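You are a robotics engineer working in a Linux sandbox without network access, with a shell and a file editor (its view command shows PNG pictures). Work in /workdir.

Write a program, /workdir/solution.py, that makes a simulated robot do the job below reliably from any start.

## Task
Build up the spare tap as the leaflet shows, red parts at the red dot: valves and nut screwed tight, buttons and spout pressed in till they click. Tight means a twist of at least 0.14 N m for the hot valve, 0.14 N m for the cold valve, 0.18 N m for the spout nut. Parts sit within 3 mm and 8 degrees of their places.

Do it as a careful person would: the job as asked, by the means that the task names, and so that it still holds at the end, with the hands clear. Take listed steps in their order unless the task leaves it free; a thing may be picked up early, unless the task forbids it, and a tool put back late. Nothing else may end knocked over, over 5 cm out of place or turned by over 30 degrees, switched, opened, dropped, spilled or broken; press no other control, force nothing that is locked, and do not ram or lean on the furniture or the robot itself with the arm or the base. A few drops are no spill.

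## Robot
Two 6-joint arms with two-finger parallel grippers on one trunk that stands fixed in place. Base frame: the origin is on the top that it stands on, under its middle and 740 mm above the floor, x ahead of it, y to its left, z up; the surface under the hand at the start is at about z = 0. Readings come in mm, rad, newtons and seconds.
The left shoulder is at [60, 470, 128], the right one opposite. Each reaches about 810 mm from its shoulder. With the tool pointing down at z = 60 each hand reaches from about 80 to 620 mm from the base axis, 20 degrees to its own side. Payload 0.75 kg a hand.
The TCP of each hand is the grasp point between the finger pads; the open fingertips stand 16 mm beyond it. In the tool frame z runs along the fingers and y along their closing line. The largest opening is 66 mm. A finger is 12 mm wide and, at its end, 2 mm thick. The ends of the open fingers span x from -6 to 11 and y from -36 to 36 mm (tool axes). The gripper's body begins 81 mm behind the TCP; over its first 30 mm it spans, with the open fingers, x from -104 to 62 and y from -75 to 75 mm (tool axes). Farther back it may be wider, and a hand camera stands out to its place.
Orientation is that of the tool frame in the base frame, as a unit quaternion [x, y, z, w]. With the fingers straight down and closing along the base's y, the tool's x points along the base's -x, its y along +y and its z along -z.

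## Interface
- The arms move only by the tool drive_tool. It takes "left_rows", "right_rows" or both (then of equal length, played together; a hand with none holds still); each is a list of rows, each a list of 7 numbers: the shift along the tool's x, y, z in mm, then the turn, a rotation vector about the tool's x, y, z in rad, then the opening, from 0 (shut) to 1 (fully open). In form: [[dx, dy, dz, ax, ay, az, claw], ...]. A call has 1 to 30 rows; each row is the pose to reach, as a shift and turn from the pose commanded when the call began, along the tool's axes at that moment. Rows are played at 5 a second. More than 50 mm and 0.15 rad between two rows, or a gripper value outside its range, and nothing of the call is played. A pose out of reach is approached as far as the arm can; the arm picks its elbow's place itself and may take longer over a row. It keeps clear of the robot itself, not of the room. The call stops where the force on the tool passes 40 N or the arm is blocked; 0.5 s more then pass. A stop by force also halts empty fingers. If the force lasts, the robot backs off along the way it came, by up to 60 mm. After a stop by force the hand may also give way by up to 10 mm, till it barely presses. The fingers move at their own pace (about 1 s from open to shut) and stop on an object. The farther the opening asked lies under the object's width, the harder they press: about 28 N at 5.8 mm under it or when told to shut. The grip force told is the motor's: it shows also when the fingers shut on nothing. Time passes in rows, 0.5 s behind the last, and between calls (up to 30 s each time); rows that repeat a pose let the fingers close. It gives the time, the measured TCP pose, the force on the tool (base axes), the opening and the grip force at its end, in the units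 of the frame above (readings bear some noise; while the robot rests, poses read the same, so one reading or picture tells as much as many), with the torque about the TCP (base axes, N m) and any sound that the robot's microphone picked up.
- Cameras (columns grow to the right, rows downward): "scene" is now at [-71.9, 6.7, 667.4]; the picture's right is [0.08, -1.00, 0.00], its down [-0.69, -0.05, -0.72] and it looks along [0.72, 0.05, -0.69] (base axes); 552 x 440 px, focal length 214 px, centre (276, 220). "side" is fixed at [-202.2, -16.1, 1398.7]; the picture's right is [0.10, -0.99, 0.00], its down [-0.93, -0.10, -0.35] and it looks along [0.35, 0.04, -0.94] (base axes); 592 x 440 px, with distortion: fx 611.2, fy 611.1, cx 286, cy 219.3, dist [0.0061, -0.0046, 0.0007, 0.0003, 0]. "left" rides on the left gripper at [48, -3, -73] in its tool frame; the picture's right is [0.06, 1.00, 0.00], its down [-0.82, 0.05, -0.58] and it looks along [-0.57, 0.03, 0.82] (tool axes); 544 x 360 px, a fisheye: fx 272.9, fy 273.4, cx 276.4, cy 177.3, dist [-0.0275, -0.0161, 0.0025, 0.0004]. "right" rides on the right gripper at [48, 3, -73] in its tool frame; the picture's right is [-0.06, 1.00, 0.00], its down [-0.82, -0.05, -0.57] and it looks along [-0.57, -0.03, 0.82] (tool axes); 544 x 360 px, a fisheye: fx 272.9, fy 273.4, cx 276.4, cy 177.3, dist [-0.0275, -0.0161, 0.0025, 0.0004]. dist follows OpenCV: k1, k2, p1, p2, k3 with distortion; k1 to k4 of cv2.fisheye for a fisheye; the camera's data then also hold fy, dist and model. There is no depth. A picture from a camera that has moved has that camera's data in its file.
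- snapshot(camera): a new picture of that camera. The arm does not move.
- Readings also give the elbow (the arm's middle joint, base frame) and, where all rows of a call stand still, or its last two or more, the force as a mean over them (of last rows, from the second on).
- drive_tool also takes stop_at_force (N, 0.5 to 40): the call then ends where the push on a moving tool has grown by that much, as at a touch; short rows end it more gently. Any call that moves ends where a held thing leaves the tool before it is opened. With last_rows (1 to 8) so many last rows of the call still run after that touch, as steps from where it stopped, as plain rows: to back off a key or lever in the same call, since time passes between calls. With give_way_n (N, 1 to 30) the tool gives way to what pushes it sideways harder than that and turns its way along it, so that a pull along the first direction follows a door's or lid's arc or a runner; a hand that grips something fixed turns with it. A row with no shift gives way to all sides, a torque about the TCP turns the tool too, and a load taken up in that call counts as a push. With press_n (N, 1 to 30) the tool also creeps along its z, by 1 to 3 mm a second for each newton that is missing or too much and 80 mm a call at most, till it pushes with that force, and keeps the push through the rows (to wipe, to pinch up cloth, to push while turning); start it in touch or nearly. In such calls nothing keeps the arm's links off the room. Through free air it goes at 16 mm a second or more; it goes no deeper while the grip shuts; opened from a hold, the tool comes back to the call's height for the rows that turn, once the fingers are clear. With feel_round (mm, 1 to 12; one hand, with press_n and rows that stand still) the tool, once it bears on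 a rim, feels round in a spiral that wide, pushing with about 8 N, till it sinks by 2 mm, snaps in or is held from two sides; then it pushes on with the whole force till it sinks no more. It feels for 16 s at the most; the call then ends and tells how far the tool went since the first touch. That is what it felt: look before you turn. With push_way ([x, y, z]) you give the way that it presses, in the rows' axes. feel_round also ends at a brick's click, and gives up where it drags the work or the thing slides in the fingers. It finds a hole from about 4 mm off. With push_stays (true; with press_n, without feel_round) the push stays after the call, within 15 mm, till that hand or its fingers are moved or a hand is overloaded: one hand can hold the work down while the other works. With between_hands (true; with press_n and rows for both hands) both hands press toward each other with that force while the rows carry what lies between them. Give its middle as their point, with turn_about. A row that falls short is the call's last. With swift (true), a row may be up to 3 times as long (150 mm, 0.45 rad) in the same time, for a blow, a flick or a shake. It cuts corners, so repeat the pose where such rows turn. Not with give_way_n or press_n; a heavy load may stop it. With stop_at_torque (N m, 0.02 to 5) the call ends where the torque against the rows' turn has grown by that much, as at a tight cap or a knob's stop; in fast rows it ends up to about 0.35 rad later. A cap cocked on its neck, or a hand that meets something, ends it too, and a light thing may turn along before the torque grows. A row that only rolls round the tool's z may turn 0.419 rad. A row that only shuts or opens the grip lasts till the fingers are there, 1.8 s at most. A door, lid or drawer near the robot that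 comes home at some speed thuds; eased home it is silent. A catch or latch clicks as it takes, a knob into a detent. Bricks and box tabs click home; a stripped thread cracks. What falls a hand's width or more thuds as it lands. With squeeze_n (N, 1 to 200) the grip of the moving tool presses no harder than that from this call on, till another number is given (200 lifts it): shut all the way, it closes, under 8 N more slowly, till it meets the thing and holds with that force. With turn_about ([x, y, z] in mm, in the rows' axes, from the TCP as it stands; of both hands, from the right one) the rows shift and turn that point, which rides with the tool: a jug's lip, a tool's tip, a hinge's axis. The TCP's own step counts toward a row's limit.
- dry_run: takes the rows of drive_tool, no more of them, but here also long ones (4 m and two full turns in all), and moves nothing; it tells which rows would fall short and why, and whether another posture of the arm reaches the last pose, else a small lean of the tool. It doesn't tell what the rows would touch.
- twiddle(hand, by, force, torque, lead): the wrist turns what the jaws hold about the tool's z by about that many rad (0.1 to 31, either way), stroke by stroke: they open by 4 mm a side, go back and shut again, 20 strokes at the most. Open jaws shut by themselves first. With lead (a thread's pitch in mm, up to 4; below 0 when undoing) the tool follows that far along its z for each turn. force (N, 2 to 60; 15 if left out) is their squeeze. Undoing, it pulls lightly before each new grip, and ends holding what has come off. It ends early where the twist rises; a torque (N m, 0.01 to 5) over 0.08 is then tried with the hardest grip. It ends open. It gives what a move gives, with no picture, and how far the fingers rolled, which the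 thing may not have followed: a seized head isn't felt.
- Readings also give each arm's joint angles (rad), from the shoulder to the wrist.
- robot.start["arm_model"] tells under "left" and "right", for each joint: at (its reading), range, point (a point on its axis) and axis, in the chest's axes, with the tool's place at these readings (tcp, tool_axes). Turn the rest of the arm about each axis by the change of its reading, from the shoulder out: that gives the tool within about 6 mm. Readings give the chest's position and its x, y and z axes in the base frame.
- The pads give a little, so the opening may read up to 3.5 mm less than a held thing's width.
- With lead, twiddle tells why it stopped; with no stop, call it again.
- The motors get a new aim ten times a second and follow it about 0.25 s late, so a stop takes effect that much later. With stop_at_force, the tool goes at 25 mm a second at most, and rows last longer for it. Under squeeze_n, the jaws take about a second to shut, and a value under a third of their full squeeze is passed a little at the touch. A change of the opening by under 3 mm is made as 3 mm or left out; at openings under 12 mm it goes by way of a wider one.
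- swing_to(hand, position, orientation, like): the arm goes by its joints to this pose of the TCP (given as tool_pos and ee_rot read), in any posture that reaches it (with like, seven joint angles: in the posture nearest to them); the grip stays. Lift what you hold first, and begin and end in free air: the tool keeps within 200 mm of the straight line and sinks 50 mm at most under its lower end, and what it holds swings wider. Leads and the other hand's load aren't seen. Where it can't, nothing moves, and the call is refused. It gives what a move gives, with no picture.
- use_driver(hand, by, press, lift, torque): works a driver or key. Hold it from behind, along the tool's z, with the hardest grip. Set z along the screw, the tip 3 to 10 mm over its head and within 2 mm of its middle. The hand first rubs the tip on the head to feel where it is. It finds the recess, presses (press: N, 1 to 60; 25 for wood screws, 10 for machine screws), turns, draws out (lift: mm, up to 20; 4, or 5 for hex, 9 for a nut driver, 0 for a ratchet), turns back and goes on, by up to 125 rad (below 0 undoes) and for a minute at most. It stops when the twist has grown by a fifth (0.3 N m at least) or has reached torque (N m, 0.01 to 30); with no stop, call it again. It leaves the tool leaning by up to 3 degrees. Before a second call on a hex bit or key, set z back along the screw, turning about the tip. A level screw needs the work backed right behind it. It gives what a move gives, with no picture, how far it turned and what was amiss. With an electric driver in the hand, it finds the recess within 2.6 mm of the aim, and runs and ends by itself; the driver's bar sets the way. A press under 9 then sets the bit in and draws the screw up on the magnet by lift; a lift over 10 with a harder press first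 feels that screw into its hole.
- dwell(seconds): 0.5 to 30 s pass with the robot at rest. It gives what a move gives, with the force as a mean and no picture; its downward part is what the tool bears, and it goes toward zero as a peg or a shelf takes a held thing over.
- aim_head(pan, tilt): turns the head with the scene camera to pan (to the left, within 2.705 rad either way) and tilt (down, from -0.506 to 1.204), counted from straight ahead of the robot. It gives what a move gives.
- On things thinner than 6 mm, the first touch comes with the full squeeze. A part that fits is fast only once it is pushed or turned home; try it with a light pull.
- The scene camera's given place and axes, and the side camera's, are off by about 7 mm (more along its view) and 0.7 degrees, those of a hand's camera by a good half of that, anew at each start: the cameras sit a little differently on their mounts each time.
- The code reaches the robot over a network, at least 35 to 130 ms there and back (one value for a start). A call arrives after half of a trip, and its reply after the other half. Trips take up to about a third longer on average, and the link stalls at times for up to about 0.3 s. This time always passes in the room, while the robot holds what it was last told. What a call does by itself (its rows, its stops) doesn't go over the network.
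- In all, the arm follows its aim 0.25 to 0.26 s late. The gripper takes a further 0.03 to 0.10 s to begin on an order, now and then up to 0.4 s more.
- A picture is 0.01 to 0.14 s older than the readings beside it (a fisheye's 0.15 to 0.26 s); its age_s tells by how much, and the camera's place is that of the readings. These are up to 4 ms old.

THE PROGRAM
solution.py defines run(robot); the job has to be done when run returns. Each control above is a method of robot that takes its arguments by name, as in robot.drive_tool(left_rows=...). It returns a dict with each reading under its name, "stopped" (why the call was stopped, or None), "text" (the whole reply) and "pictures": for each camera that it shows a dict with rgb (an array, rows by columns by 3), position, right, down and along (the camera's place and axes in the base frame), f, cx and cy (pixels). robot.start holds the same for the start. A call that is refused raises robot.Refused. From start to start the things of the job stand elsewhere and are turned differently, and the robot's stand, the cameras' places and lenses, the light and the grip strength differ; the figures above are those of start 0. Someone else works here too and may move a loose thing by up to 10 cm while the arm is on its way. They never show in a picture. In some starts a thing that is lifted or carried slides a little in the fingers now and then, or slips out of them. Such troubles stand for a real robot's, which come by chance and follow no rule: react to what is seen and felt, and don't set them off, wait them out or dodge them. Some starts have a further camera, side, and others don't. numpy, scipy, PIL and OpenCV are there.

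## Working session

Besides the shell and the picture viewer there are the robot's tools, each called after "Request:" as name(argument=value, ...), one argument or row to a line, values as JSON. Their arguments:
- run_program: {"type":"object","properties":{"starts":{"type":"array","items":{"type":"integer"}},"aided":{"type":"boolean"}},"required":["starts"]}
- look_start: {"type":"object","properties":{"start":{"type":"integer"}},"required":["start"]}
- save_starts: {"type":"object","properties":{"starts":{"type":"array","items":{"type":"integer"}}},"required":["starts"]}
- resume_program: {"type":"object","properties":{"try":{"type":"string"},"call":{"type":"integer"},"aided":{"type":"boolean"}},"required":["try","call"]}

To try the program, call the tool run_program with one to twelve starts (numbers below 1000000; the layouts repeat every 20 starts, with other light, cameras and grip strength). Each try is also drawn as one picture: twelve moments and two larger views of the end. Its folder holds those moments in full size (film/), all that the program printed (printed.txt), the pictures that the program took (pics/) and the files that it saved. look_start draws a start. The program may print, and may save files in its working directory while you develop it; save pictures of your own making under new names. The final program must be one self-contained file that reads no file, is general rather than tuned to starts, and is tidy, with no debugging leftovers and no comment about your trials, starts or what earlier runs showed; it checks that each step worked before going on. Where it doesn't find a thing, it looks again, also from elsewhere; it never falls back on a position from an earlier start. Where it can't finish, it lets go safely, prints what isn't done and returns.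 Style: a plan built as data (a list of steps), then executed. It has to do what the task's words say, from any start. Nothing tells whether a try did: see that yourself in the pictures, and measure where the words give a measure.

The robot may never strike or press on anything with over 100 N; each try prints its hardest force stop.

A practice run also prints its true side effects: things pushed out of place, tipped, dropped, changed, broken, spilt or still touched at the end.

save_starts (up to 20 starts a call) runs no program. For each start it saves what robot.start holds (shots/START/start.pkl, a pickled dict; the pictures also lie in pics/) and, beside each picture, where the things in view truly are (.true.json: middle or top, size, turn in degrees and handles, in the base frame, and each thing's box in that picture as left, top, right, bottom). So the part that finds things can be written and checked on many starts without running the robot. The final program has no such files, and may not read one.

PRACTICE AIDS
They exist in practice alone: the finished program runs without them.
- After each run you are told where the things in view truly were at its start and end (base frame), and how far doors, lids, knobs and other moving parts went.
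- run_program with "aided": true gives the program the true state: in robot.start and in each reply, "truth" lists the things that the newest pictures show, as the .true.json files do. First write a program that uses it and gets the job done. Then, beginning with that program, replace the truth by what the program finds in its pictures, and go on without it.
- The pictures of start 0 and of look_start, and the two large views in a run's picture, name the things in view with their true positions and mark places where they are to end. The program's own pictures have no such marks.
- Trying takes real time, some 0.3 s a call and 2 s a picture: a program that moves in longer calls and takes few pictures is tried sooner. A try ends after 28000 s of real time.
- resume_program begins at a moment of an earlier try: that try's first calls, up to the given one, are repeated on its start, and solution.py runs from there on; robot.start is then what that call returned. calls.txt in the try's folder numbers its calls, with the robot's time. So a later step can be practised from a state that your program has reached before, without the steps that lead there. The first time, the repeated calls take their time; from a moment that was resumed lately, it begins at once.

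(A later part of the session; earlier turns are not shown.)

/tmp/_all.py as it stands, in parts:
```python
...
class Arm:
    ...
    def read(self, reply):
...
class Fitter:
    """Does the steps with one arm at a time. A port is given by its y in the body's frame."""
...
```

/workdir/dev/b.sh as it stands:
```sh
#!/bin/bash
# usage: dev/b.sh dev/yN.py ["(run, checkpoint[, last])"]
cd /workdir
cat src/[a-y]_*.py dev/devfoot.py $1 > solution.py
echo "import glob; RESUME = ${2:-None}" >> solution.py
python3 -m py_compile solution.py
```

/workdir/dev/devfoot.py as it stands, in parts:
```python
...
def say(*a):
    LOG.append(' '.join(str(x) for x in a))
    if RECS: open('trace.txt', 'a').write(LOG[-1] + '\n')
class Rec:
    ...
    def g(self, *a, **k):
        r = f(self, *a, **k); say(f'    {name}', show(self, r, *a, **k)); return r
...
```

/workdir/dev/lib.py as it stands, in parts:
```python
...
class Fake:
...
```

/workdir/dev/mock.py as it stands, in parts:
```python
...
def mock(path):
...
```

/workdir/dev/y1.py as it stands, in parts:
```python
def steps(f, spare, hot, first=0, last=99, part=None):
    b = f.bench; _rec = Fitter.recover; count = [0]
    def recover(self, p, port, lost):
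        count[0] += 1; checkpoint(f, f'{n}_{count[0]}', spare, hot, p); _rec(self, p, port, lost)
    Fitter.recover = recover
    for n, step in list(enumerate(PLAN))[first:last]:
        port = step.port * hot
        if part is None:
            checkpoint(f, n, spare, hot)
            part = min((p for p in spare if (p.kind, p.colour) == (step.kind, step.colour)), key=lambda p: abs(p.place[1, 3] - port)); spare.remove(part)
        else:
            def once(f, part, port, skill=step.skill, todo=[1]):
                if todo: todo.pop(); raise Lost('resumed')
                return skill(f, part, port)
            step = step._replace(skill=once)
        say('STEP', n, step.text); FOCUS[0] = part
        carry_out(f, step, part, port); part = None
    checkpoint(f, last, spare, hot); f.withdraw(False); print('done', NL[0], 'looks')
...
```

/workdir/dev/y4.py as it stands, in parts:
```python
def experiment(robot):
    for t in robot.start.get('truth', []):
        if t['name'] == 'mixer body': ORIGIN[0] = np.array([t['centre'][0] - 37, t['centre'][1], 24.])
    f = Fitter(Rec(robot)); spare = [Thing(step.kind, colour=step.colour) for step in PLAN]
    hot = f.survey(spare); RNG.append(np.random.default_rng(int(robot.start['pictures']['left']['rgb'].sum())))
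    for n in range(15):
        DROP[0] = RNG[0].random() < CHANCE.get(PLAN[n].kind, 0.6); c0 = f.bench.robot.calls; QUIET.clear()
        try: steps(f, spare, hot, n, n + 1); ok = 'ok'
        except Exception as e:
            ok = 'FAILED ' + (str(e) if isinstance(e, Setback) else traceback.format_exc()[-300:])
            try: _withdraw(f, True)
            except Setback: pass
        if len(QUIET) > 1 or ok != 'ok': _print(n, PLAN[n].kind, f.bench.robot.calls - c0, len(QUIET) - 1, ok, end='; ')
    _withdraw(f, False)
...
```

Request:
run_program(
  starts=[140,143,148,151],
  aided=true,
)

```text
start 140: the program ran to its end; ended at 223 s after 118 calls; force stops 0; side effects: none; picture: runs/071_start140/film.png
truly, at the start (base frame, mm): valve jumper middle [223.0, 140.0, 42.0], turned -90.0 degrees; fibre washer middle [223.0, 80.0, 35.0], turned -90.0 degrees; valve shroud middle [368.0, 145.0, 41.0], turned -90.0 degrees; cross head middle [338.0, 240.0, 33.0], turned -110.0 degrees; valve jumper middle [223.0, -180.0, 42.0], turned -90.0 degrees; fibre washer middle [223.0, -120.0, 35.0], turned -90.0 degrees; valve shroud middle [368.0, -185.0, 41.0], turned -90.0 degrees; cross head middle [338.0, -280.0, 33.0], turned -70.0 degrees; spout seal middle [223.0, 15.0, 36.0], turned -90.0 degrees; hot valve middle [298.0, 155.0, 60.0], turned -90.0 degrees; index button middle [253.0, 225.0, 30.0], turned -90.0 degrees; cold valve middle [298.0, -195.0, 60.0], turned -90.0 degrees; index button middle [253.0, -265.0, 30.0], turned -90.0 degrees; spout nut middle [223.0, -55.0, 33.0], turned -90.0 degrees; swan neck spout middle [425.0, -205.0, 117.0], turned -180.0 degrees; mixer body middle [350.0, -20.0, 56.0], turned -90.0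 degrees
truly, at the end (base frame, mm): valve jumper middle [223.0, 140.0, 42.0], turned -90.0 degrees; fibre washer middle [223.0, 80.0, 35.0], turned -90.0 degrees; valve shroud middle [368.0, 145.0, 41.0], turned -90.0 degrees; cross head middle [338.0, 240.0, 33.0], turned -110.0 degrees; valve jumper middle [223.0, -180.0, 42.0], turned -90.0 degrees; fibre washer middle [223.0, -120.0, 35.0], turned -90.0 degrees; valve shroud middle [368.0, -185.0, 41.0], turned -90.0 degrees; cross head middle [338.0, -280.0, 33.0], turned -70.0 degrees; spout seal middle [223.0, 15.0, 36.0], turned -90.0 degrees; hot valve middle [298.0, 155.0, 60.0], turned -90.0 degrees; index button middle [253.0, 225.0, 30.0], turned -90.0 degrees; cold valve middle [298.0, -195.0, 60.0], turned -90.0 degrees; index button middle [253.0, -265.0, 30.0], turned -90.0 degrees; spout nut middle [223.0, -55.0, 33.0], turned -90.0 degrees; swan neck spout middle [425.0, -205.0, 117.0], turned -180.0 degrees; mixer body middle [350.0, -20.0, 56.0], turned -90.0 degrees
py", line 2380, in experiment
    try: steps(f, spare, hot, n, n + 1); ok = 'ok'
         ^^^^^
NameError: name 'steps' is not defined. Did you mean: 'Step'?
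; 5 valve 5 -1 FAILED Traceback (most recent call last):
  File "solution.py", line 2380, in experiment
    try: steps(f, spare, hot, n, n + 1); ok = 'ok'
         ^^^^^
NameError: name 'steps' is not defined. Did you mean: 'Step'?
; 6 seal 5 -1 FAILED Traceback (most recent call last):
  File "solution.py", line 2380, in experiment
    try: steps(f, spare, hot, n, n + 1); ok = 'ok'
         ^^^^^
NameError: name 'steps' is not defined. Did you mean: 'Step'?
; 7 nut 5 -1 FAILED Traceback (most recent call last):
  File "solution.py", line 2380, in experiment
    try: steps(f, spare, hot, n, n + 1); ok = 'ok'
         ^^^^^
NameError: name 'steps' is not defined. Did you mean: 'Step'?
; 8 shroud 5 -1 FAILED Traceback (most recent call last):
  File "solution.py", line 2380, in experiment
    try: steps(f, spare, hot, n, n + 1); ok = 'ok'
         ^^^^^
NameError: name 'steps' is not defined. Did you mean: 'Step'?
; 9 shroud 5 -1 FAILED Traceback (most recent call last):
  File "solution.py", line 2380, in experiment
    try: steps(f, spare, hot, n, n + 1); ok = 'ok'
         ^^^^^
NameError: name 'steps' is not defined. Did you mean: 'Step'?
; 10 head 5 -1 FAILED Traceback (most recent call last):
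  File "solution.py", line 2380, in experiment
    try: steps(f, spare, hot, n, n + 1); ok = 'ok'
         ^^^^^
NameError: name 'steps' is not defined. Did you mean: 'Step'?
; 11 head 5 -1 FAILED Traceback (most recent call last):
  File "solution.py", line 2380, in experiment
    try: steps(f, spare, hot, n, n + 1); ok = 'ok'
         ^^^^^
NameError: name 'steps' is not defined. Did you mean: 'Step'?
; 12 button 5 -1 FAILED Traceback (most recent call last):
  File "solution.py", line 2380, in experiment
    try: steps(f, spare, hot, n, n + 1); ok = 'ok'
         ^^^^^
NameError: name 'steps' is not defined. Did you mean: 'Step'?
; 13 button 5 -1 FAILED Traceback (most recent call last):
  File "solution.py", line 2380, in experiment
    try: steps(f, spare, hot, n, n + 1); ok = 'ok'
         ^^^^^
NameError: name 'steps' is not defined. Did you mean: 'Step'?
; 14 spout 5 -1 FAILED Traceback (most recent call last):
  File "solution.py", line 2380, in experiment
    try: steps(f, spare, hot, n, n + 1); ok = 'ok'
         ^^^^^
NameError: name 'steps' is not defined. Did you mean: 'Step'?
; wall 327 cpu 99

start 143: the program ran to its end; ended at 234 s after 124 calls; force stops 0; side effects: none; picture: runs/071_start143/film.png
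truly, at the start (base frame, mm): valve jumper middle [173.0, 140.0, 42.0], turned -90.0 degrees; fibre washer middle [173.0, 80.0, 35.0], turned -90.0 degrees; valve shroud middle [318.0, 145.0, 41.0], turned -90.0 degrees; cross head middle [288.0, 240.0, 33.0], turned -110.0 degrees; valve jumper middle [173.0, -180.0, 42.0], turned -90.0 degrees; fibre washer middle [173.0, -120.0, 35.0], turned -90.0 degrees; valve shroud middle [318.0, -185.0, 41.0], turned -90.0 degrees; cross head middle [288.0, -280.0, 33.0], turned -70.0 degrees; spout seal middle [173.0, 15.0, 36.0], turned -90.0 degrees; hot valve middle [248.0, 155.0, 60.0], turned -90.0 degrees; index button middle [203.0, 225.0, 30.0], turned -90.0 degrees; cold valve middle [248.0, -195.0, 60.0], turned -90.0 degrees; index button middle [203.0, -265.0, 30.0], turned -90.0 degrees; spout nut middle [173.0, -55.0, 33.0], turned -90.0 degrees; swan neck spout middle [375.0, -205.0, 117.0], turned -180.0 degrees; mixer body middle [300.0, -20.0, 56.0], turned -90.0 degrees
truly, at the end (base frame, mm): valve jumper middle [173.0, 140.0, 42.0], turned -90.0 degrees; fibre washer middle [173.0, 80.0, 35.0], turned -90.0 degrees; valve shroud middle [318.0, 145.0, 41.0], turned -90.0 degrees; cross head middle [288.0, 240.0, 33.0], turned -110.0 degrees; valve jumper middle [173.0, -180.0, 42.0], turned -90.0 degrees; fibre washer middle [173.0, -120.0, 35.0], turned -90.0 degrees; valve shroud middle [318.0, -185.0, 41.0], turned -90.0 degrees; cross head middle [288.0, -280.0, 33.0], turned -70.0 degrees; spout seal middle [173.0, 15.0, 36.0], turned -90.0 degrees; hot valve middle [248.0, 155.0, 60.0], turned -90.0 degrees; index button middle [203.0, 225.0, 30.0], turned -90.0 degrees; cold valve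 middle [248.0, -195.0, 60.0], turned -90.0 degrees; index button middle [203.0, -265.0, 30.0], turned -90.0 degrees; spout nut middle [173.0, -55.0, 33.0], turned -90.0 degrees; swan neck spout middle [375.0, -205.0, 117.0], turned -180.0 degrees; mixer leaflet middle [525.0, 199.0, 133.0], turned -91.0 degrees
py", line 2380, in experiment
    try: steps(f, spare, hot, n, n + 1); ok = 'ok'
         ^^^^^
NameError: name 'steps' is not defined. Did you mean: 'Step'?
; 5 valve 5 -1 FAILED Traceback (most recent call last):
  File "solution.py", line 2380, in experiment
    try: steps(f, spare, hot, n, n + 1); ok = 'ok'
         ^^^^^
NameError: name 'steps' is not defined. Did you mean: 'Step'?
; 6 seal 5 -1 FAILED Traceback (most recent call last):
  File "solution.py", line 2380, in experiment
    try: steps(f, spare, hot, n, n + 1); ok = 'ok'
         ^^^^^
NameError: name 'steps' is not defined. Did you mean: 'Step'?
; 7 nut 5 -1 FAILED Traceback (most recent call last):
  File "solution.py", line 2380, in experiment
    try: steps(f, spare, hot, n, n + 1); ok = 'ok'
         ^^^^^
NameError: name 'steps' is not defined. Did you mean: 'Step'?
; 8 shroud 5 -1 FAILED Traceback (most recent call last):
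  File "solution.py", line 2380, in experiment
    try: steps(f, spare, hot, n, n + 1); ok = 'ok'
         ^^^^^
NameError: name 'steps' is not defined. Did you mean: 'Step'?
; 9 shroud 5 -1 FAILED Traceback (most recent call last):
  File "solution.py", line 2380, in experiment
    try: steps(f, spare, hot, n, n + 1); ok = 'ok'
         ^^^^^
NameError: name 'steps' is not defined. Did you mean: 'Step'?
; 10 head 5 -1 FAILED Traceback (most recent call last):
  File "solution.py", line 2380, in experiment
    try: steps(f, spare, hot, n, n + 1); ok = 'ok'
         ^^^^^
NameError: name 'steps' is not defined. Did you mean: 'Step'?
; 11 head 5 -1 FAILED Traceback (most recent call last):
  File "solution.py", line 2380, in experiment
    try: steps(f, spare, hot, n, n + 1); ok = 'ok'
         ^^^^^
NameError: name 'steps' is not defined. Did you mean: 'Step'?
; 12 button 5 -1 FAILED Traceback (most recent call last):
  File "solution.py", line 2380, in experiment
    try: steps(f, spare, hot, n, n + 1); ok = 'ok'
         ^^^^^
NameError: name 'steps' is not defined. Did you mean: 'Step'?
; 13 button 5 -1 FAILED Traceback (most recent call last):
  File "solution.py", line 2380, in experiment
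    try: steps(f, spare, hot, n, n + 1); ok = 'ok'
         ^^^^^
NameError: name 'steps' is not defined. Did you mean: 'Step'?
; 14 spout 5 -1 FAILED Traceback (most recent call last):
  File "solution.py", line 2380, in experiment
    try: steps(f, spare, hot, n, n + 1); ok = 'ok'
         ^^^^^
NameError: name 'steps' is not defined. Did you mean: 'Step'?
; wall 334 cpu 99

start 148: the program ran to its end; ended at 240 s after 125 calls; force stops 0; side effects: none; picture: runs/071_start148/film.png
truly, at the start (base frame, mm): valve jumper middle [223.0, 90.0, 42.0], turned -90.0 degrees; fibre washer middle [223.0, 30.0, 35.0], turned -90.0 degrees; valve shroud middle [368.0, 95.0, 41.0], turned -90.0 degrees; cross head middle [338.0, 190.0, 33.0], turned -110.0 degrees; valve jumper middle [223.0, -230.0, 42.0], turned -90.0 degrees; fibre washer middle [223.0, -170.0, 35.0], turned -90.0 degrees; valve shroud middle [368.0, -235.0, 41.0], turned -90.0 degrees; cross head middle [338.0, -330.0, 33.0], turned -70.0 degrees; spout seal middle [223.0, -35.0, 36.0], turned -90.0 degrees; hot valve middle [298.0, 105.0, 60.0], turned -90.0 degrees; index button middle [253.0, 175.0, 30.0], turned -90.0 degrees; cold valve middle [298.0, -245.0, 60.0], turned -90.0 degrees; index button middle [253.0, -315.0, 30.0], turned -90.0 degrees; spout nut middle [223.0, -105.0, 33.0], turned -90.0 degrees; swan neck spout middle [425.0, -255.0, 117.0], turned -180.0 degrees; mixer body middle [350.0, -70.0, 56.0], turned -90.0 degrees
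truly, at the end (base frame, mm): valve jumper middle [223.0, 90.0, 42.0], turned -90.0 degrees; fibre washer middle [223.0, 30.0, 35.0], turned -90.0 degrees; valve shroud middle [368.0, 95.0, 41.0], turned -90.0 degrees; cross head middle [338.0, 190.0, 33.0], turned -110.0 degrees; valve jumper middle [223.0, -230.0, 42.0], turned -90.0 degrees; fibre washer middle [223.0, -170.0, 35.0], turned -90.0 degrees; valve shroud middle [368.0, -235.0, 41.0], turned -90.0 degrees; cross head middle [338.0, -330.0, 33.0], turned -70.0 degrees; spout seal middle [223.0, -35.0, 36.0], turned -90.0 degrees; hot valve middle [298.0, 105.0, 60.0], turned -90.0 degrees; index button middle [253.0, 175.0, 30.0], turned -90.0 degrees; cold valve middle [298.0, -245.0, 60.0], turned -90.0 degrees; index button middle [253.0, -315.0, 30.0], turned -90.0 degrees; spout nut middle [223.0, -105.0, 33.0], turned -90.0 degrees; swan neck spout middle [425.0, -255.0, 117.0], turned -180.0 degrees; mixer body middle [350.0, -70.0, 56.0], turned -90.0 degrees
y", line 2380, in experiment
    try: steps(f, spare, hot, n, n + 1); ok = 'ok'
         ^^^^^
NameError: name 'steps' is not defined. Did you mean: 'Step'?
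; 5 valve 5 -1 FAILED Traceback (most recent call last):
  File "solution.py", line 2380, in experiment
    try: steps(f, spare, hot, n, n + 1); ok = 'ok'
         ^^^^^
NameError: name 'steps' is not defined. Did you mean: 'Step'?
; 6 seal 5 -1 FAILED Traceback (most recent call last):
  File "solution.py", line 2380, in experiment
    try: steps(f, spare, hot, n, n + 1); ok = 'ok'
         ^^^^^
NameError: name 'steps' is not defined. Did you mean: 'Step'?
; 7 nut 5 -1 FAILED Traceback (most recent call last):
  File "solution.py", line 2380, in experiment
    try: steps(f, spare, hot, n, n + 1); ok = 'ok'
         ^^^^^
NameError: name 'steps' is not defined. Did you mean: 'Step'?
; 8 shroud 5 -1 FAILED Traceback (most recent call last):
  File "solution.py", line 2380, in experiment
    try: steps(f, spare, hot, n, n + 1); ok = 'ok'
         ^^^^^
NameError: name 'steps' is not defined. Did you mean: 'Step'?
; 9 shroud 5 -1 FAILED Traceback (most recent call last):
  File "solution.py", line 2380, in experiment
    try: steps(f, spare, hot, n, n + 1); ok = 'ok'
         ^^^^^
NameError: name 'steps' is not defined. Did you mean: 'Step'?
; 10 head 5 -1 FAILED Traceback (most recent call last):
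  File "solution.py", line 2380, in experiment
    try: steps(f, spare, hot, n, n + 1); ok = 'ok'
         ^^^^^
NameError: name 'steps' is not defined. Did you mean: 'Step'?
; 11 head 5 -1 FAILED Traceback (most recent call last):
  File "solution.py", line 2380, in experiment
    try: steps(f, spare, hot, n, n + 1); ok = 'ok'
         ^^^^^
NameError: name 'steps' is not defined. Did you mean: 'Step'?
; 12 button 5 -1 FAILED Traceback (most recent call last):
  File "solution.py", line 2380, in experiment
    try: steps(f, spare, hot, n, n + 1); ok = 'ok'
         ^^^^^
NameError: name 'steps' is not defined. Did you mean: 'Step'?
; 13 button 5 -1 FAILED Traceback (most recent call last):
  File "solution.py", line 2380, in experiment
    try: steps(f, spare, hot, n, n + 1); ok = 'ok'
         ^^^^^
NameError: name 'steps' is not defined. Did you mean: 'Step'?
; 14 spout 5 -1 FAILED Traceback (most recent call last):
  File "solution.py", line 2380, in experiment
    try: steps(f, spare, hot, n, n + 1); ok = 'ok'
         ^^^^^
NameError: name 'steps' is not defined. Did you mean: 'Step'?
; wall 341 cpu 102

start 151: the program ran to its end; ended at 231 s after 124 calls; force stops 0; side effects: none; picture: runs/071_start151/film.png
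truly, at the start (base frame, mm): valve jumper middle [273.0, 190.0, 42.0], turned -90.0 degrees; fibre washer middle [273.0, 130.0, 35.0], turned -90.0 degrees; valve shroud middle [418.0, 195.0, 41.0], turned -90.0 degrees; cross head middle [388.0, 290.0, 33.0], turned -110.0 degrees; valve jumper middle [273.0, -130.0, 42.0], turned -90.0 degrees; fibre washer middle [273.0, -70.0, 35.0], turned -90.0 degrees; valve shroud middle [418.0, -135.0, 41.0], turned -90.0 degrees; cross head middle [388.0, -230.0, 33.0], turned -70.0 degrees; spout seal middle [273.0, 65.0, 36.0], turned -90.0 degrees; hot valve middle [348.0, 205.0, 60.0], turned -90.0 degrees; index button middle [303.0, 275.0, 30.0], turned -90.0 degrees; cold valve middle [348.0, -145.0, 60.0], turned -90.0 degrees; index button middle [303.0, -215.0, 30.0], turned -90.0 degrees; spout nut middle [273.0, -5.0, 33.0], turned -90.0 degrees; swan neck spout middle [475.0, -155.0, 117.0], turned -180.0 degrees; mixer body middle [399.0, 30.0, 56.0], turned -90.0 degrees
truly, at the end (base frame, mm): valve jumper middle [273.0, 190.0, 42.0], turned -90.0 degrees; fibre washer middle [273.0, 130.0, 35.0], turned -90.0 degrees; valve shroud middle [418.0, 195.0, 41.0], turned -90.0 degrees; cross head middle [388.0, 290.0, 33.0], turned -110.0 degrees; valve jumper middle [316.0, -75.0, 42.0], turned -90.0 degrees; fibre washer middle [273.0, -70.0, 35.0], turned -90.0 degrees; valve shroud middle [418.0, -135.0, 41.0], turned -90.0 degrees; cross head middle [388.0, -230.0, 33.0], turned -70.0 degrees; spout seal middle [273.0, 65.0, 36.0], turned -90.0 degrees; hot valve middle [348.0, 205.0, 60.0], turned -90.0 degrees; index button middle [303.0, 275.0, 30.0], turned -90.0 degrees; cold valve middle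 [348.0, -145.0, 60.0], turned -90.0 degrees; index button middle [303.0, -215.0, 30.0], turned -90.0 degrees; spout nut middle [273.0, -5.0, 33.0], turned -90.0 degrees; swan neck spout middle [475.0, -155.0, 117.0], turned -180.0 degrees; mixer body middle [399.0, 30.0, 56.0], turned -90.0 degrees
py", line 2380, in experiment
    try: steps(f, spare, hot, n, n + 1); ok = 'ok'
         ^^^^^
NameError: name 'steps' is not defined. Did you mean: 'Step'?
; 5 valve 5 -1 FAILED Traceback (most recent call last):
  File "solution.py", line 2380, in experiment
    try: steps(f, spare, hot, n, n + 1); ok = 'ok'
         ^^^^^
NameError: name 'steps' is not defined. Did you mean: 'Step'?
; 6 seal 5 -1 FAILED Traceback (most recent call last):
  File "solution.py", line 2380, in experiment
    try: steps(f, spare, hot, n, n + 1); ok = 'ok'
         ^^^^^
NameError: name 'steps' is not defined. Did you mean: 'Step'?
; 7 nut 5 -1 FAILED Traceback (most recent call last):
  File "solution.py", line 2380, in experiment
    try: steps(f, spare, hot, n, n + 1); ok = 'ok'
         ^^^^^
NameError: name 'steps' is not defined. Did you mean: 'Step'?
; 8 shroud 5 -1 FAILED Traceback (most recent call last):
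  File "solution.py", line 2380, in experiment
    try: steps(f, spare, hot, n, n + 1); ok = 'ok'
         ^^^^^
NameError: name 'steps' is not defined. Did you mean: 'Step'?
; 9 shroud 5 -1 FAILED Traceback (most recent call last):
  File "solution.py", line 2380, in experiment
    try: steps(f, spare, hot, n, n + 1); ok = 'ok'
         ^^^^^
NameError: name 'steps' is not defined. Did you mean: 'Step'?
; 10 head 5 -1 FAILED Traceback (most recent call last):
  File "solution.py", line 2380, in experiment
    try: steps(f, spare, hot, n, n + 1); ok = 'ok'
         ^^^^^
NameError: name 'steps' is not defined. Did you mean: 'Step'?
; 11 head 5 -1 FAILED Traceback (most recent call last):
  File "solution.py", line 2380, in experiment
    try: steps(f, spare, hot, n, n + 1); ok = 'ok'
         ^^^^^
NameError: name 'steps' is not defined. Did you mean: 'Step'?
; 12 button 5 -1 FAILED Traceback (most recent call last):
  File "solution.py", line 2380, in experiment
    try: steps(f, spare, hot, n, n + 1); ok = 'ok'
         ^^^^^
NameError: name 'steps' is not defined. Did you mean: 'Step'?
; 13 button 5 -1 FAILED Traceback (most recent call last):
  File "solution.py", line 2380, in experiment
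    try: steps(f, spare, hot, n, n + 1); ok = 'ok'
         ^^^^^
NameError: name 'steps' is not defined. Did you mean: 'Step'?
; 14 spout 5 -1 FAILED Traceback (most recent call last):
  File "solution.py", line 2380, in experiment
    try: steps(f, spare, hot, n, n + 1); ok = 'ok'
         ^^^^^
NameError: name 'steps' is not defined. Did you mean: 'Step'?
; wall 328 cpu 99
```

```bash
cd /workdir; export OMP_NUM_THREADS=1 OPENBLAS_NUM_THREADS=1; python3 - <<'E'
y=open('dev/y1.py').read(); i=y.index('def experiment')
open('dev/devfoot.py','a').write('_rec = Fitter.recover\n'+y[:i].replace(' _rec = Fitter.recover;',''))
open('dev/y1.py','w').write(y[i:])
s=open('dev/y4.py').read().replace("traceback.format_exc()[-300:])","repr(e)[:60]); say(traceback.format_exc())")
open('dev/y4.py','w').write(s)
E
mkdir -p /tmp/sm; cat > dev/smoke.py <<'E'
from mock import *
f,spare,hot=mock('/workdir/runs/060_start31/ck_0.pkl'); os.chdir('/tmp/sm'); g=vars(lib); g['RESUME']=None
exec(open('/workdir/dev/'+sys.argv[1]).read(),g)
def survey(self,parts): parts[:]=spare; return hot
def init(self,robot): self.__dict__=f.__dict__
def find_again(self,p,port): p.lost=False
Fitter.survey=survey; Fitter.__init__=init; Fitter.find_again=find_again; g['run'](Fake())
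E
cd dev; timeout 560 python3 smoke.py y4.py | cut -c1-600; cd ..; dev/b.sh dev/y4.py
```

```text
1 jumper 25 1 ok; 2 washer 23 1 ok; 3 washer 24 1 ok; 4 valve 32 1 ok; 5 valve 33 1 ok; 6 seal 24 1 ok; 7 nut 31 1 ok; 8 shroud 25 1 ok; 9 shroud 25 1 ok; 13 button 32 1 ok; wall 52 cpu 54
```

Request:
run_program(
  starts=[140,143,148,151],
  aided=true,
)

```text
start 140: the program ran to its end; ended at 8000 s after 3467 calls; force stops 1, the hardest at 40 N; side effects: none; picture: runs/072_start140/film.png
truly, at the start (base frame, mm): valve jumper middle [223.0, 140.0, 42.0], turned -90.0 degrees; fibre washer middle [223.0, 80.0, 35.0], turned -90.0 degrees; valve shroud middle [368.0, 145.0, 41.0], turned -90.0 degrees; cross head middle [338.0, 240.0, 33.0], turned -110.0 degrees; valve jumper middle [223.0, -180.0, 42.0], turned -90.0 degrees; fibre washer middle [223.0, -120.0, 35.0], turned -90.0 degrees; valve shroud middle [368.0, -185.0, 41.0], turned -90.0 degrees; cross head middle [338.0, -280.0, 33.0], turned -70.0 degrees; spout seal middle [223.0, 15.0, 36.0], turned -90.0 degrees; hot valve middle [298.0, 155.0, 60.0], turned -90.0 degrees; index button middle [253.0, 225.0, 30.0], turned -90.0 degrees; cold valve middle [298.0, -195.0, 60.0], turned -90.0 degrees; index button middle [253.0, -265.0, 30.0], turned -90.0 degrees; spout nut middle [223.0, -55.0, 33.0], turned -90.0 degrees; swan neck spout middle [425.0, -205.0, 117.0], turned -180.0 degrees; mixer body middle [350.0, -20.0, 56.0], turned -90.0 degrees
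truly, at the end (base frame, mm): valve jumper middle [324.0, 54.0, 78.0], turned -90.0 degrees; fibre washer middle [324.0, 54.0, 81.0], turned -59.0 degrees; valve shroud middle [323.0, 54.0, 99.0], turned 14.0 degrees; cross head middle [324.0, 53.0, 125.0], turned 94.0 degrees; valve jumper middle [323.0, -95.0, 78.0], turned 41.0 degrees; fibre washer middle [322.0, -95.0, 81.0], turned -164.0 degrees; valve shroud middle [323.0, -95.0, 99.0], turned 31.0 degrees; cross head middle [323.0, -95.0, 125.0], turned 0.0 degrees; spout seal middle [292.0, -10.0, 42.0], turned -97.0 degrees; hot valve middle [217.0, 162.0, 35.0], turned 133.0 degrees; index button middle [269.0, 141.0, 33.0], turned 105.0 degrees; cold valve middle [323.0, -95.0, 106.0], turned 106.0 degrees; index button middle [323.0, -95.0, 141.0], turned -107.0 degrees; spout nut middle [323.0, -20.0, 84.0], turned -119.0 degrees; swan neck spout middle [267.0, -21.0, 153.0], turned -90.0 degrees; mixer body middle [350.0, -21.0, 56.0], turned -90.0 degrees
1 jumper 106 1 ok; 2 washer 184 2 ok; 4 valve 1763 6 FAILED the valve doesn't come to stand; 5 valve 306 3 ok; 6 seal 226 6 FAILED the fingers closed to 12 mm, not on the seal; 7 nut 120 1 ok; 8 shroud 107 1 ok; 9 shroud 105 1 ok; 10 head 66 1 ok; 12 button 89 1 ok; 13 button 218 6 FAILED the button doesn't click; wall 11128 cpu 2801

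start 143: the program ran to its end; ended at 4067 s after 1851 calls; force stops 0; side effects: none; picture: runs/072_start143/film.png
truly, at the start (base frame, mm): valve jumper middle [173.0, 140.0, 42.0], turned -90.0 degrees; fibre washer middle [173.0, 80.0, 35.0], turned -90.0 degrees; valve shroud middle [318.0, 145.0, 41.0], turned -90.0 degrees; cross head middle [288.0, 240.0, 33.0], turned -110.0 degrees; valve jumper middle [173.0, -180.0, 42.0], turned -90.0 degrees; fibre washer middle [173.0, -120.0, 35.0], turned -90.0 degrees; valve shroud middle [318.0, -185.0, 41.0], turned -90.0 degrees; cross head middle [288.0, -280.0, 33.0], turned -70.0 degrees; spout seal middle [173.0, 15.0, 36.0], turned -90.0 degrees; hot valve middle [248.0, 155.0, 60.0], turned -90.0 degrees; index button middle [203.0, 225.0, 30.0], turned -90.0 degrees; cold valve middle [248.0, -195.0, 60.0], turned -90.0 degrees; index button middle [203.0, -265.0, 30.0], turned -90.0 degrees; spout nut middle [173.0, -55.0, 33.0], turned -90.0 degrees; swan neck spout middle [375.0, -205.0, 117.0], turned -180.0 degrees; mixer body middle [300.0, -20.0, 56.0], turned -90.0 degrees
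truly, at the end (base frame, mm): valve jumper middle [275.0, 54.0, 78.0], turned -88.0 degrees; fibre washer middle [273.0, 54.0, 81.0], turned -96.0 degrees; valve shroud middle [273.0, 54.0, 99.0], turned 95.0 degrees; cross head middle [273.0, 54.0, 125.0], turned -89.0 degrees; valve jumper middle [273.0, -95.0, 78.0], turned -91.0 degrees; fibre washer middle [273.0, -96.0, 81.0], turned -91.0 degrees; valve shroud middle [272.0, -96.0, 99.0], turned -162.0 degrees; cross head middle [291.0, -237.0, 33.0], turned -96.0 degrees; spout seal middle [217.0, -1.0, 26.0], turned -94.0 degrees; hot valve middle [273.0, 55.0, 106.0], turned -74.0 degrees; index button middle [273.0, 55.0, 141.0], turned -90.0 degrees; cold valve middle [273.0, -95.0, 106.0], turned 168.0 degrees; index button middle [273.0, -95.0, 141.0], turned -60.0 degrees; spout nut middle [273.0, -20.0, 84.0], turned -28.0 degrees; swan neck spout middle [217.0, -21.0, 153.0], turned -89.0 degrees; mixer body middle [300.0, -21.0, 56.0], turned -90.0 degrees
0 jumper 66 1 ok; 1 jumper 66 1 ok; 3 washer 76 1 ok; 4 valve 119 1 ok; 5 valve 200 1 ok; 6 seal 226 6 FAILED the fingers closed to 12 mm, not on the seal; 7 nut 112 1 ok; 8 shroud 238 4 ok; 9 shroud 152 1 ok; 11 head 197 6 FAILED the right hand finds no free way; 12 button 85 1 ok; 13 button 84 1 ok; 14 spout 128 1 ok; wall 5841 cpu 1233

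start 148: the program ran to its end; ended at 2857 s after 1389 calls; force stops 0; side effects: none; picture: runs/072_start148/film.png
truly, at the start (base frame, mm): valve jumper middle [223.0, 90.0, 42.0], turned -90.0 degrees; fibre washer middle [223.0, 30.0, 35.0], turned -90.0 degrees; valve shroud middle [368.0, 95.0, 41.0], turned -90.0 degrees; cross head middle [338.0, 190.0, 33.0], turned -110.0 degrees; valve jumper middle [223.0, -230.0, 42.0], turned -90.0 degrees; fibre washer middle [223.0, -170.0, 35.0], turned -90.0 degrees; valve shroud middle [368.0, -235.0, 41.0], turned -90.0 degrees; cross head middle [338.0, -330.0, 33.0], turned -70.0 degrees; spout seal middle [223.0, -35.0, 36.0], turned -90.0 degrees; hot valve middle [298.0, 105.0, 60.0], turned -90.0 degrees; index button middle [253.0, 175.0, 30.0], turned -90.0 degrees; cold valve middle [298.0, -245.0, 60.0], turned -90.0 degrees; index button middle [253.0, -315.0, 30.0], turned -90.0 degrees; spout nut middle [223.0, -105.0, 33.0], turned -90.0 degrees; swan neck spout middle [425.0, -255.0, 117.0], turned -180.0 degrees; mixer body middle [350.0, -70.0, 56.0], turned -90.0 degrees
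truly, at the end (base frame, mm): valve jumper middle [323.0, 4.0, 78.0], turned -75.0 degrees; fibre washer middle [322.0, 4.0, 81.0], turned -145.0 degrees; valve shroud middle [323.0, 4.0, 99.0], turned -121.0 degrees; cross head middle [323.0, 4.0, 125.0], turned -89.0 degrees; valve jumper middle [323.0, -145.0, 78.0], turned -86.0 degrees; fibre washer middle [322.0, -145.0, 81.0], turned -106.0 degrees; valve shroud middle [322.0, -146.0, 99.0], turned -150.0 degrees; cross head middle [323.0, -146.0, 125.0], turned 89.0 degrees; spout seal middle [261.0, -58.0, 26.0], turned -133.0 degrees; hot valve middle [323.0, 5.0, 106.0], turned -88.0 degrees; index button middle [323.0, 5.0, 141.0], turned -121.0 degrees; cold valve middle [323.0, -145.0, 106.0], turned -89.0 degrees; index button middle [323.0, -145.0, 141.0], turned -96.0 degrees; spout nut middle [323.0, -70.0, 84.0], turned -38.0 degrees; swan neck spout middle [267.0, -71.0, 153.0], turned -90.0 degrees; mixer body middle [349.0, -70.0, 56.0], turned -90.0 degrees
1 jumper 51 1 ok; 3 washer 66 1 ok; 4 valve 113 1 ok; 5 valve 131 1 ok; 6 seal 232 6 FAILED the fingers closed to 12 mm, not on the seal; 7 nut 191 2 ok; 10 head 66 1 ok; 11 head 104 1 ok; 12 button 128 1 ok; 13 button 91 1 ok; wall 4221 cpu 733

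start 151: the program ran to its end; ended at 3132 s after 1364 calls; force stops 0; side effects: none; picture: runs/072_start151/film.png
truly, at the start (base frame, mm): valve jumper middle [273.0, 190.0, 42.0], turned -90.0 degrees; fibre washer middle [273.0, 130.0, 35.0], turned -90.0 degrees; valve shroud middle [418.0, 195.0, 41.0], turned -90.0 degrees; cross head middle [388.0, 290.0, 33.0], turned -110.0 degrees; valve jumper middle [273.0, -130.0, 42.0], turned -90.0 degrees; fibre washer middle [273.0, -70.0, 35.0], turned -90.0 degrees; valve shroud middle [418.0, -135.0, 41.0], turned -90.0 degrees; cross head middle [388.0, -230.0, 33.0], turned -70.0 degrees; spout seal middle [273.0, 65.0, 36.0], turned -90.0 degrees; hot valve middle [348.0, 205.0, 60.0], turned -90.0 degrees; index button middle [303.0, 275.0, 30.0], turned -90.0 degrees; cold valve middle [348.0, -145.0, 60.0], turned -90.0 degrees; index button middle [303.0, -215.0, 30.0], turned -90.0 degrees; spout nut middle [273.0, -5.0, 33.0], turned -90.0 degrees; swan neck spout middle [475.0, -155.0, 117.0], turned -180.0 degrees; mixer body middle [399.0, 30.0, 56.0], turned -90.0 degrees
truly, at the end (base frame, mm): valve jumper middle [373.0, 105.0, 78.0], turned -109.0 degrees; fibre washer middle [372.0, 105.0, 81.0], turned 26.0 degrees; valve shroud middle [373.0, 105.0, 99.0], turned -161.0 degrees; cross head middle [372.0, 105.0, 125.0], turned -88.0 degrees; valve jumper middle [372.0, -45.0, 78.0], turned -94.0 degrees; fibre washer middle [373.0, -45.0, 81.0], turned -56.0 degrees; valve shroud middle [372.0, -45.0, 99.0], turned 65.0 degrees; cross head middle [373.0, -45.0, 125.0], turned -178.0 degrees; spout seal middle [373.0, 30.0, 88.0], turned -75.0 degrees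; hot valve middle [373.0, 105.0, 106.0], turned -110.0 degrees; index button middle [373.0, 105.0, 141.0], turned -74.0 degrees; cold valve middle [373.0, -45.0, 106.0], turned -110.0 degrees; index button middle [339.0, -152.0, 43.0], turned -84.0 degrees; spout nut middle [373.0, 30.0, 84.0], turned -108.0 degrees; swan neck spout middle [457.0, -32.0, 57.0], turned -126.0 degrees; mixer body middle [399.0, 30.0, 56.0], turned -90.0 degrees
0 jumper 51 1 ok; 2 washer 68 1 ok; 3 washer 68 1 ok; 4 valve 111 1 ok; 5 valve 131 1 ok; 8 shroud 67 1 ok; 9 shroud 67 1 ok; 11 head 66 1 ok; 12 button 220 6 FAILED the button isn't where it was; 14 spout 275 6 FAILED no sight of the spout; wall 4853 cpu 1409
```

```bash
cd /workdir; ls; ls src dev; wc -l src/*
```

```text
__pycache__
dev
pics
runs
shots
solution.py
src
start0
tl.py
v
dev:
L.pkl
P1.pkl
acc.py
acc2.py
b.sh
b1.py
base0.py
bd.py
build.sh
cl.py
devfoot.py
ed.py
eyes0.pkl
eyes1.pkl
f0.py
f1.py
f2.py
fc.py
final.sh
final_v1.py
fing0.py
fing1.py
fing2.py
fing3.py
fr0.py
fr1.py
geo.py
hand0.py
hand1.py
jl.py
jl2.py
jl3.py
jl4.py
jl5.py
jl6.py
jl7.py
kin0.py
kin1.py
kit0.py
kit1.py
lib.py
m1.py
m2.py
m3.py
m4.py
m5.py
m6.py
m7.py
m8.py
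mock.py
mont.py
mp.py
n1.py
n2.py
n3.py
off.py
old
old2
old3
old4
old5
old6
old7
ov0.py
p.sh
plan0.py
plan1.py
plan2.py
plan3.py
plot.py
q0.py
q1.py
q2.py
rp.py
s0.py
sl.py
slides.py
smoke.py
sp0.py
stiff.py
stiff2.py
t.py
t.sh
tidy1.py
trl.py
ts.sh
unused.py
v211.pkl
vl.py
vm.py
vp.py
w1.py
w2.py
w3.py
w4.py
x1.py
x10.py
x11.py
x12.py
x13.py
x14.py
x15.py
x16.py
x17.py
x18.py
x19.py
x2.py
x20.py
x21.py
x22.py
x23.py
x24.py
x25.py
x26.py
x3.py
x4.py
x5.py
x6.py
x7.py
x8.py
x9.py
y1.py
y2.py
y3.py
y4.py
yd.py
ye.py

src:
a_geometry.py
b_picture.py
c_kit.py
d_arm.py
e_bench.py
f_room.py
g_finding.py
h_skills.py
y_plan.py
   290 src/a_geometry.py
   206 src/b_picture.py
   114 src/c_kit.py
   331 src/d_arm.py
   167 src/e_bench.py
    86 src/f_room.py
   210 src/g_finding.py
   785 src/h_skills.py
    63 src/y_plan.py
  2252 total
```

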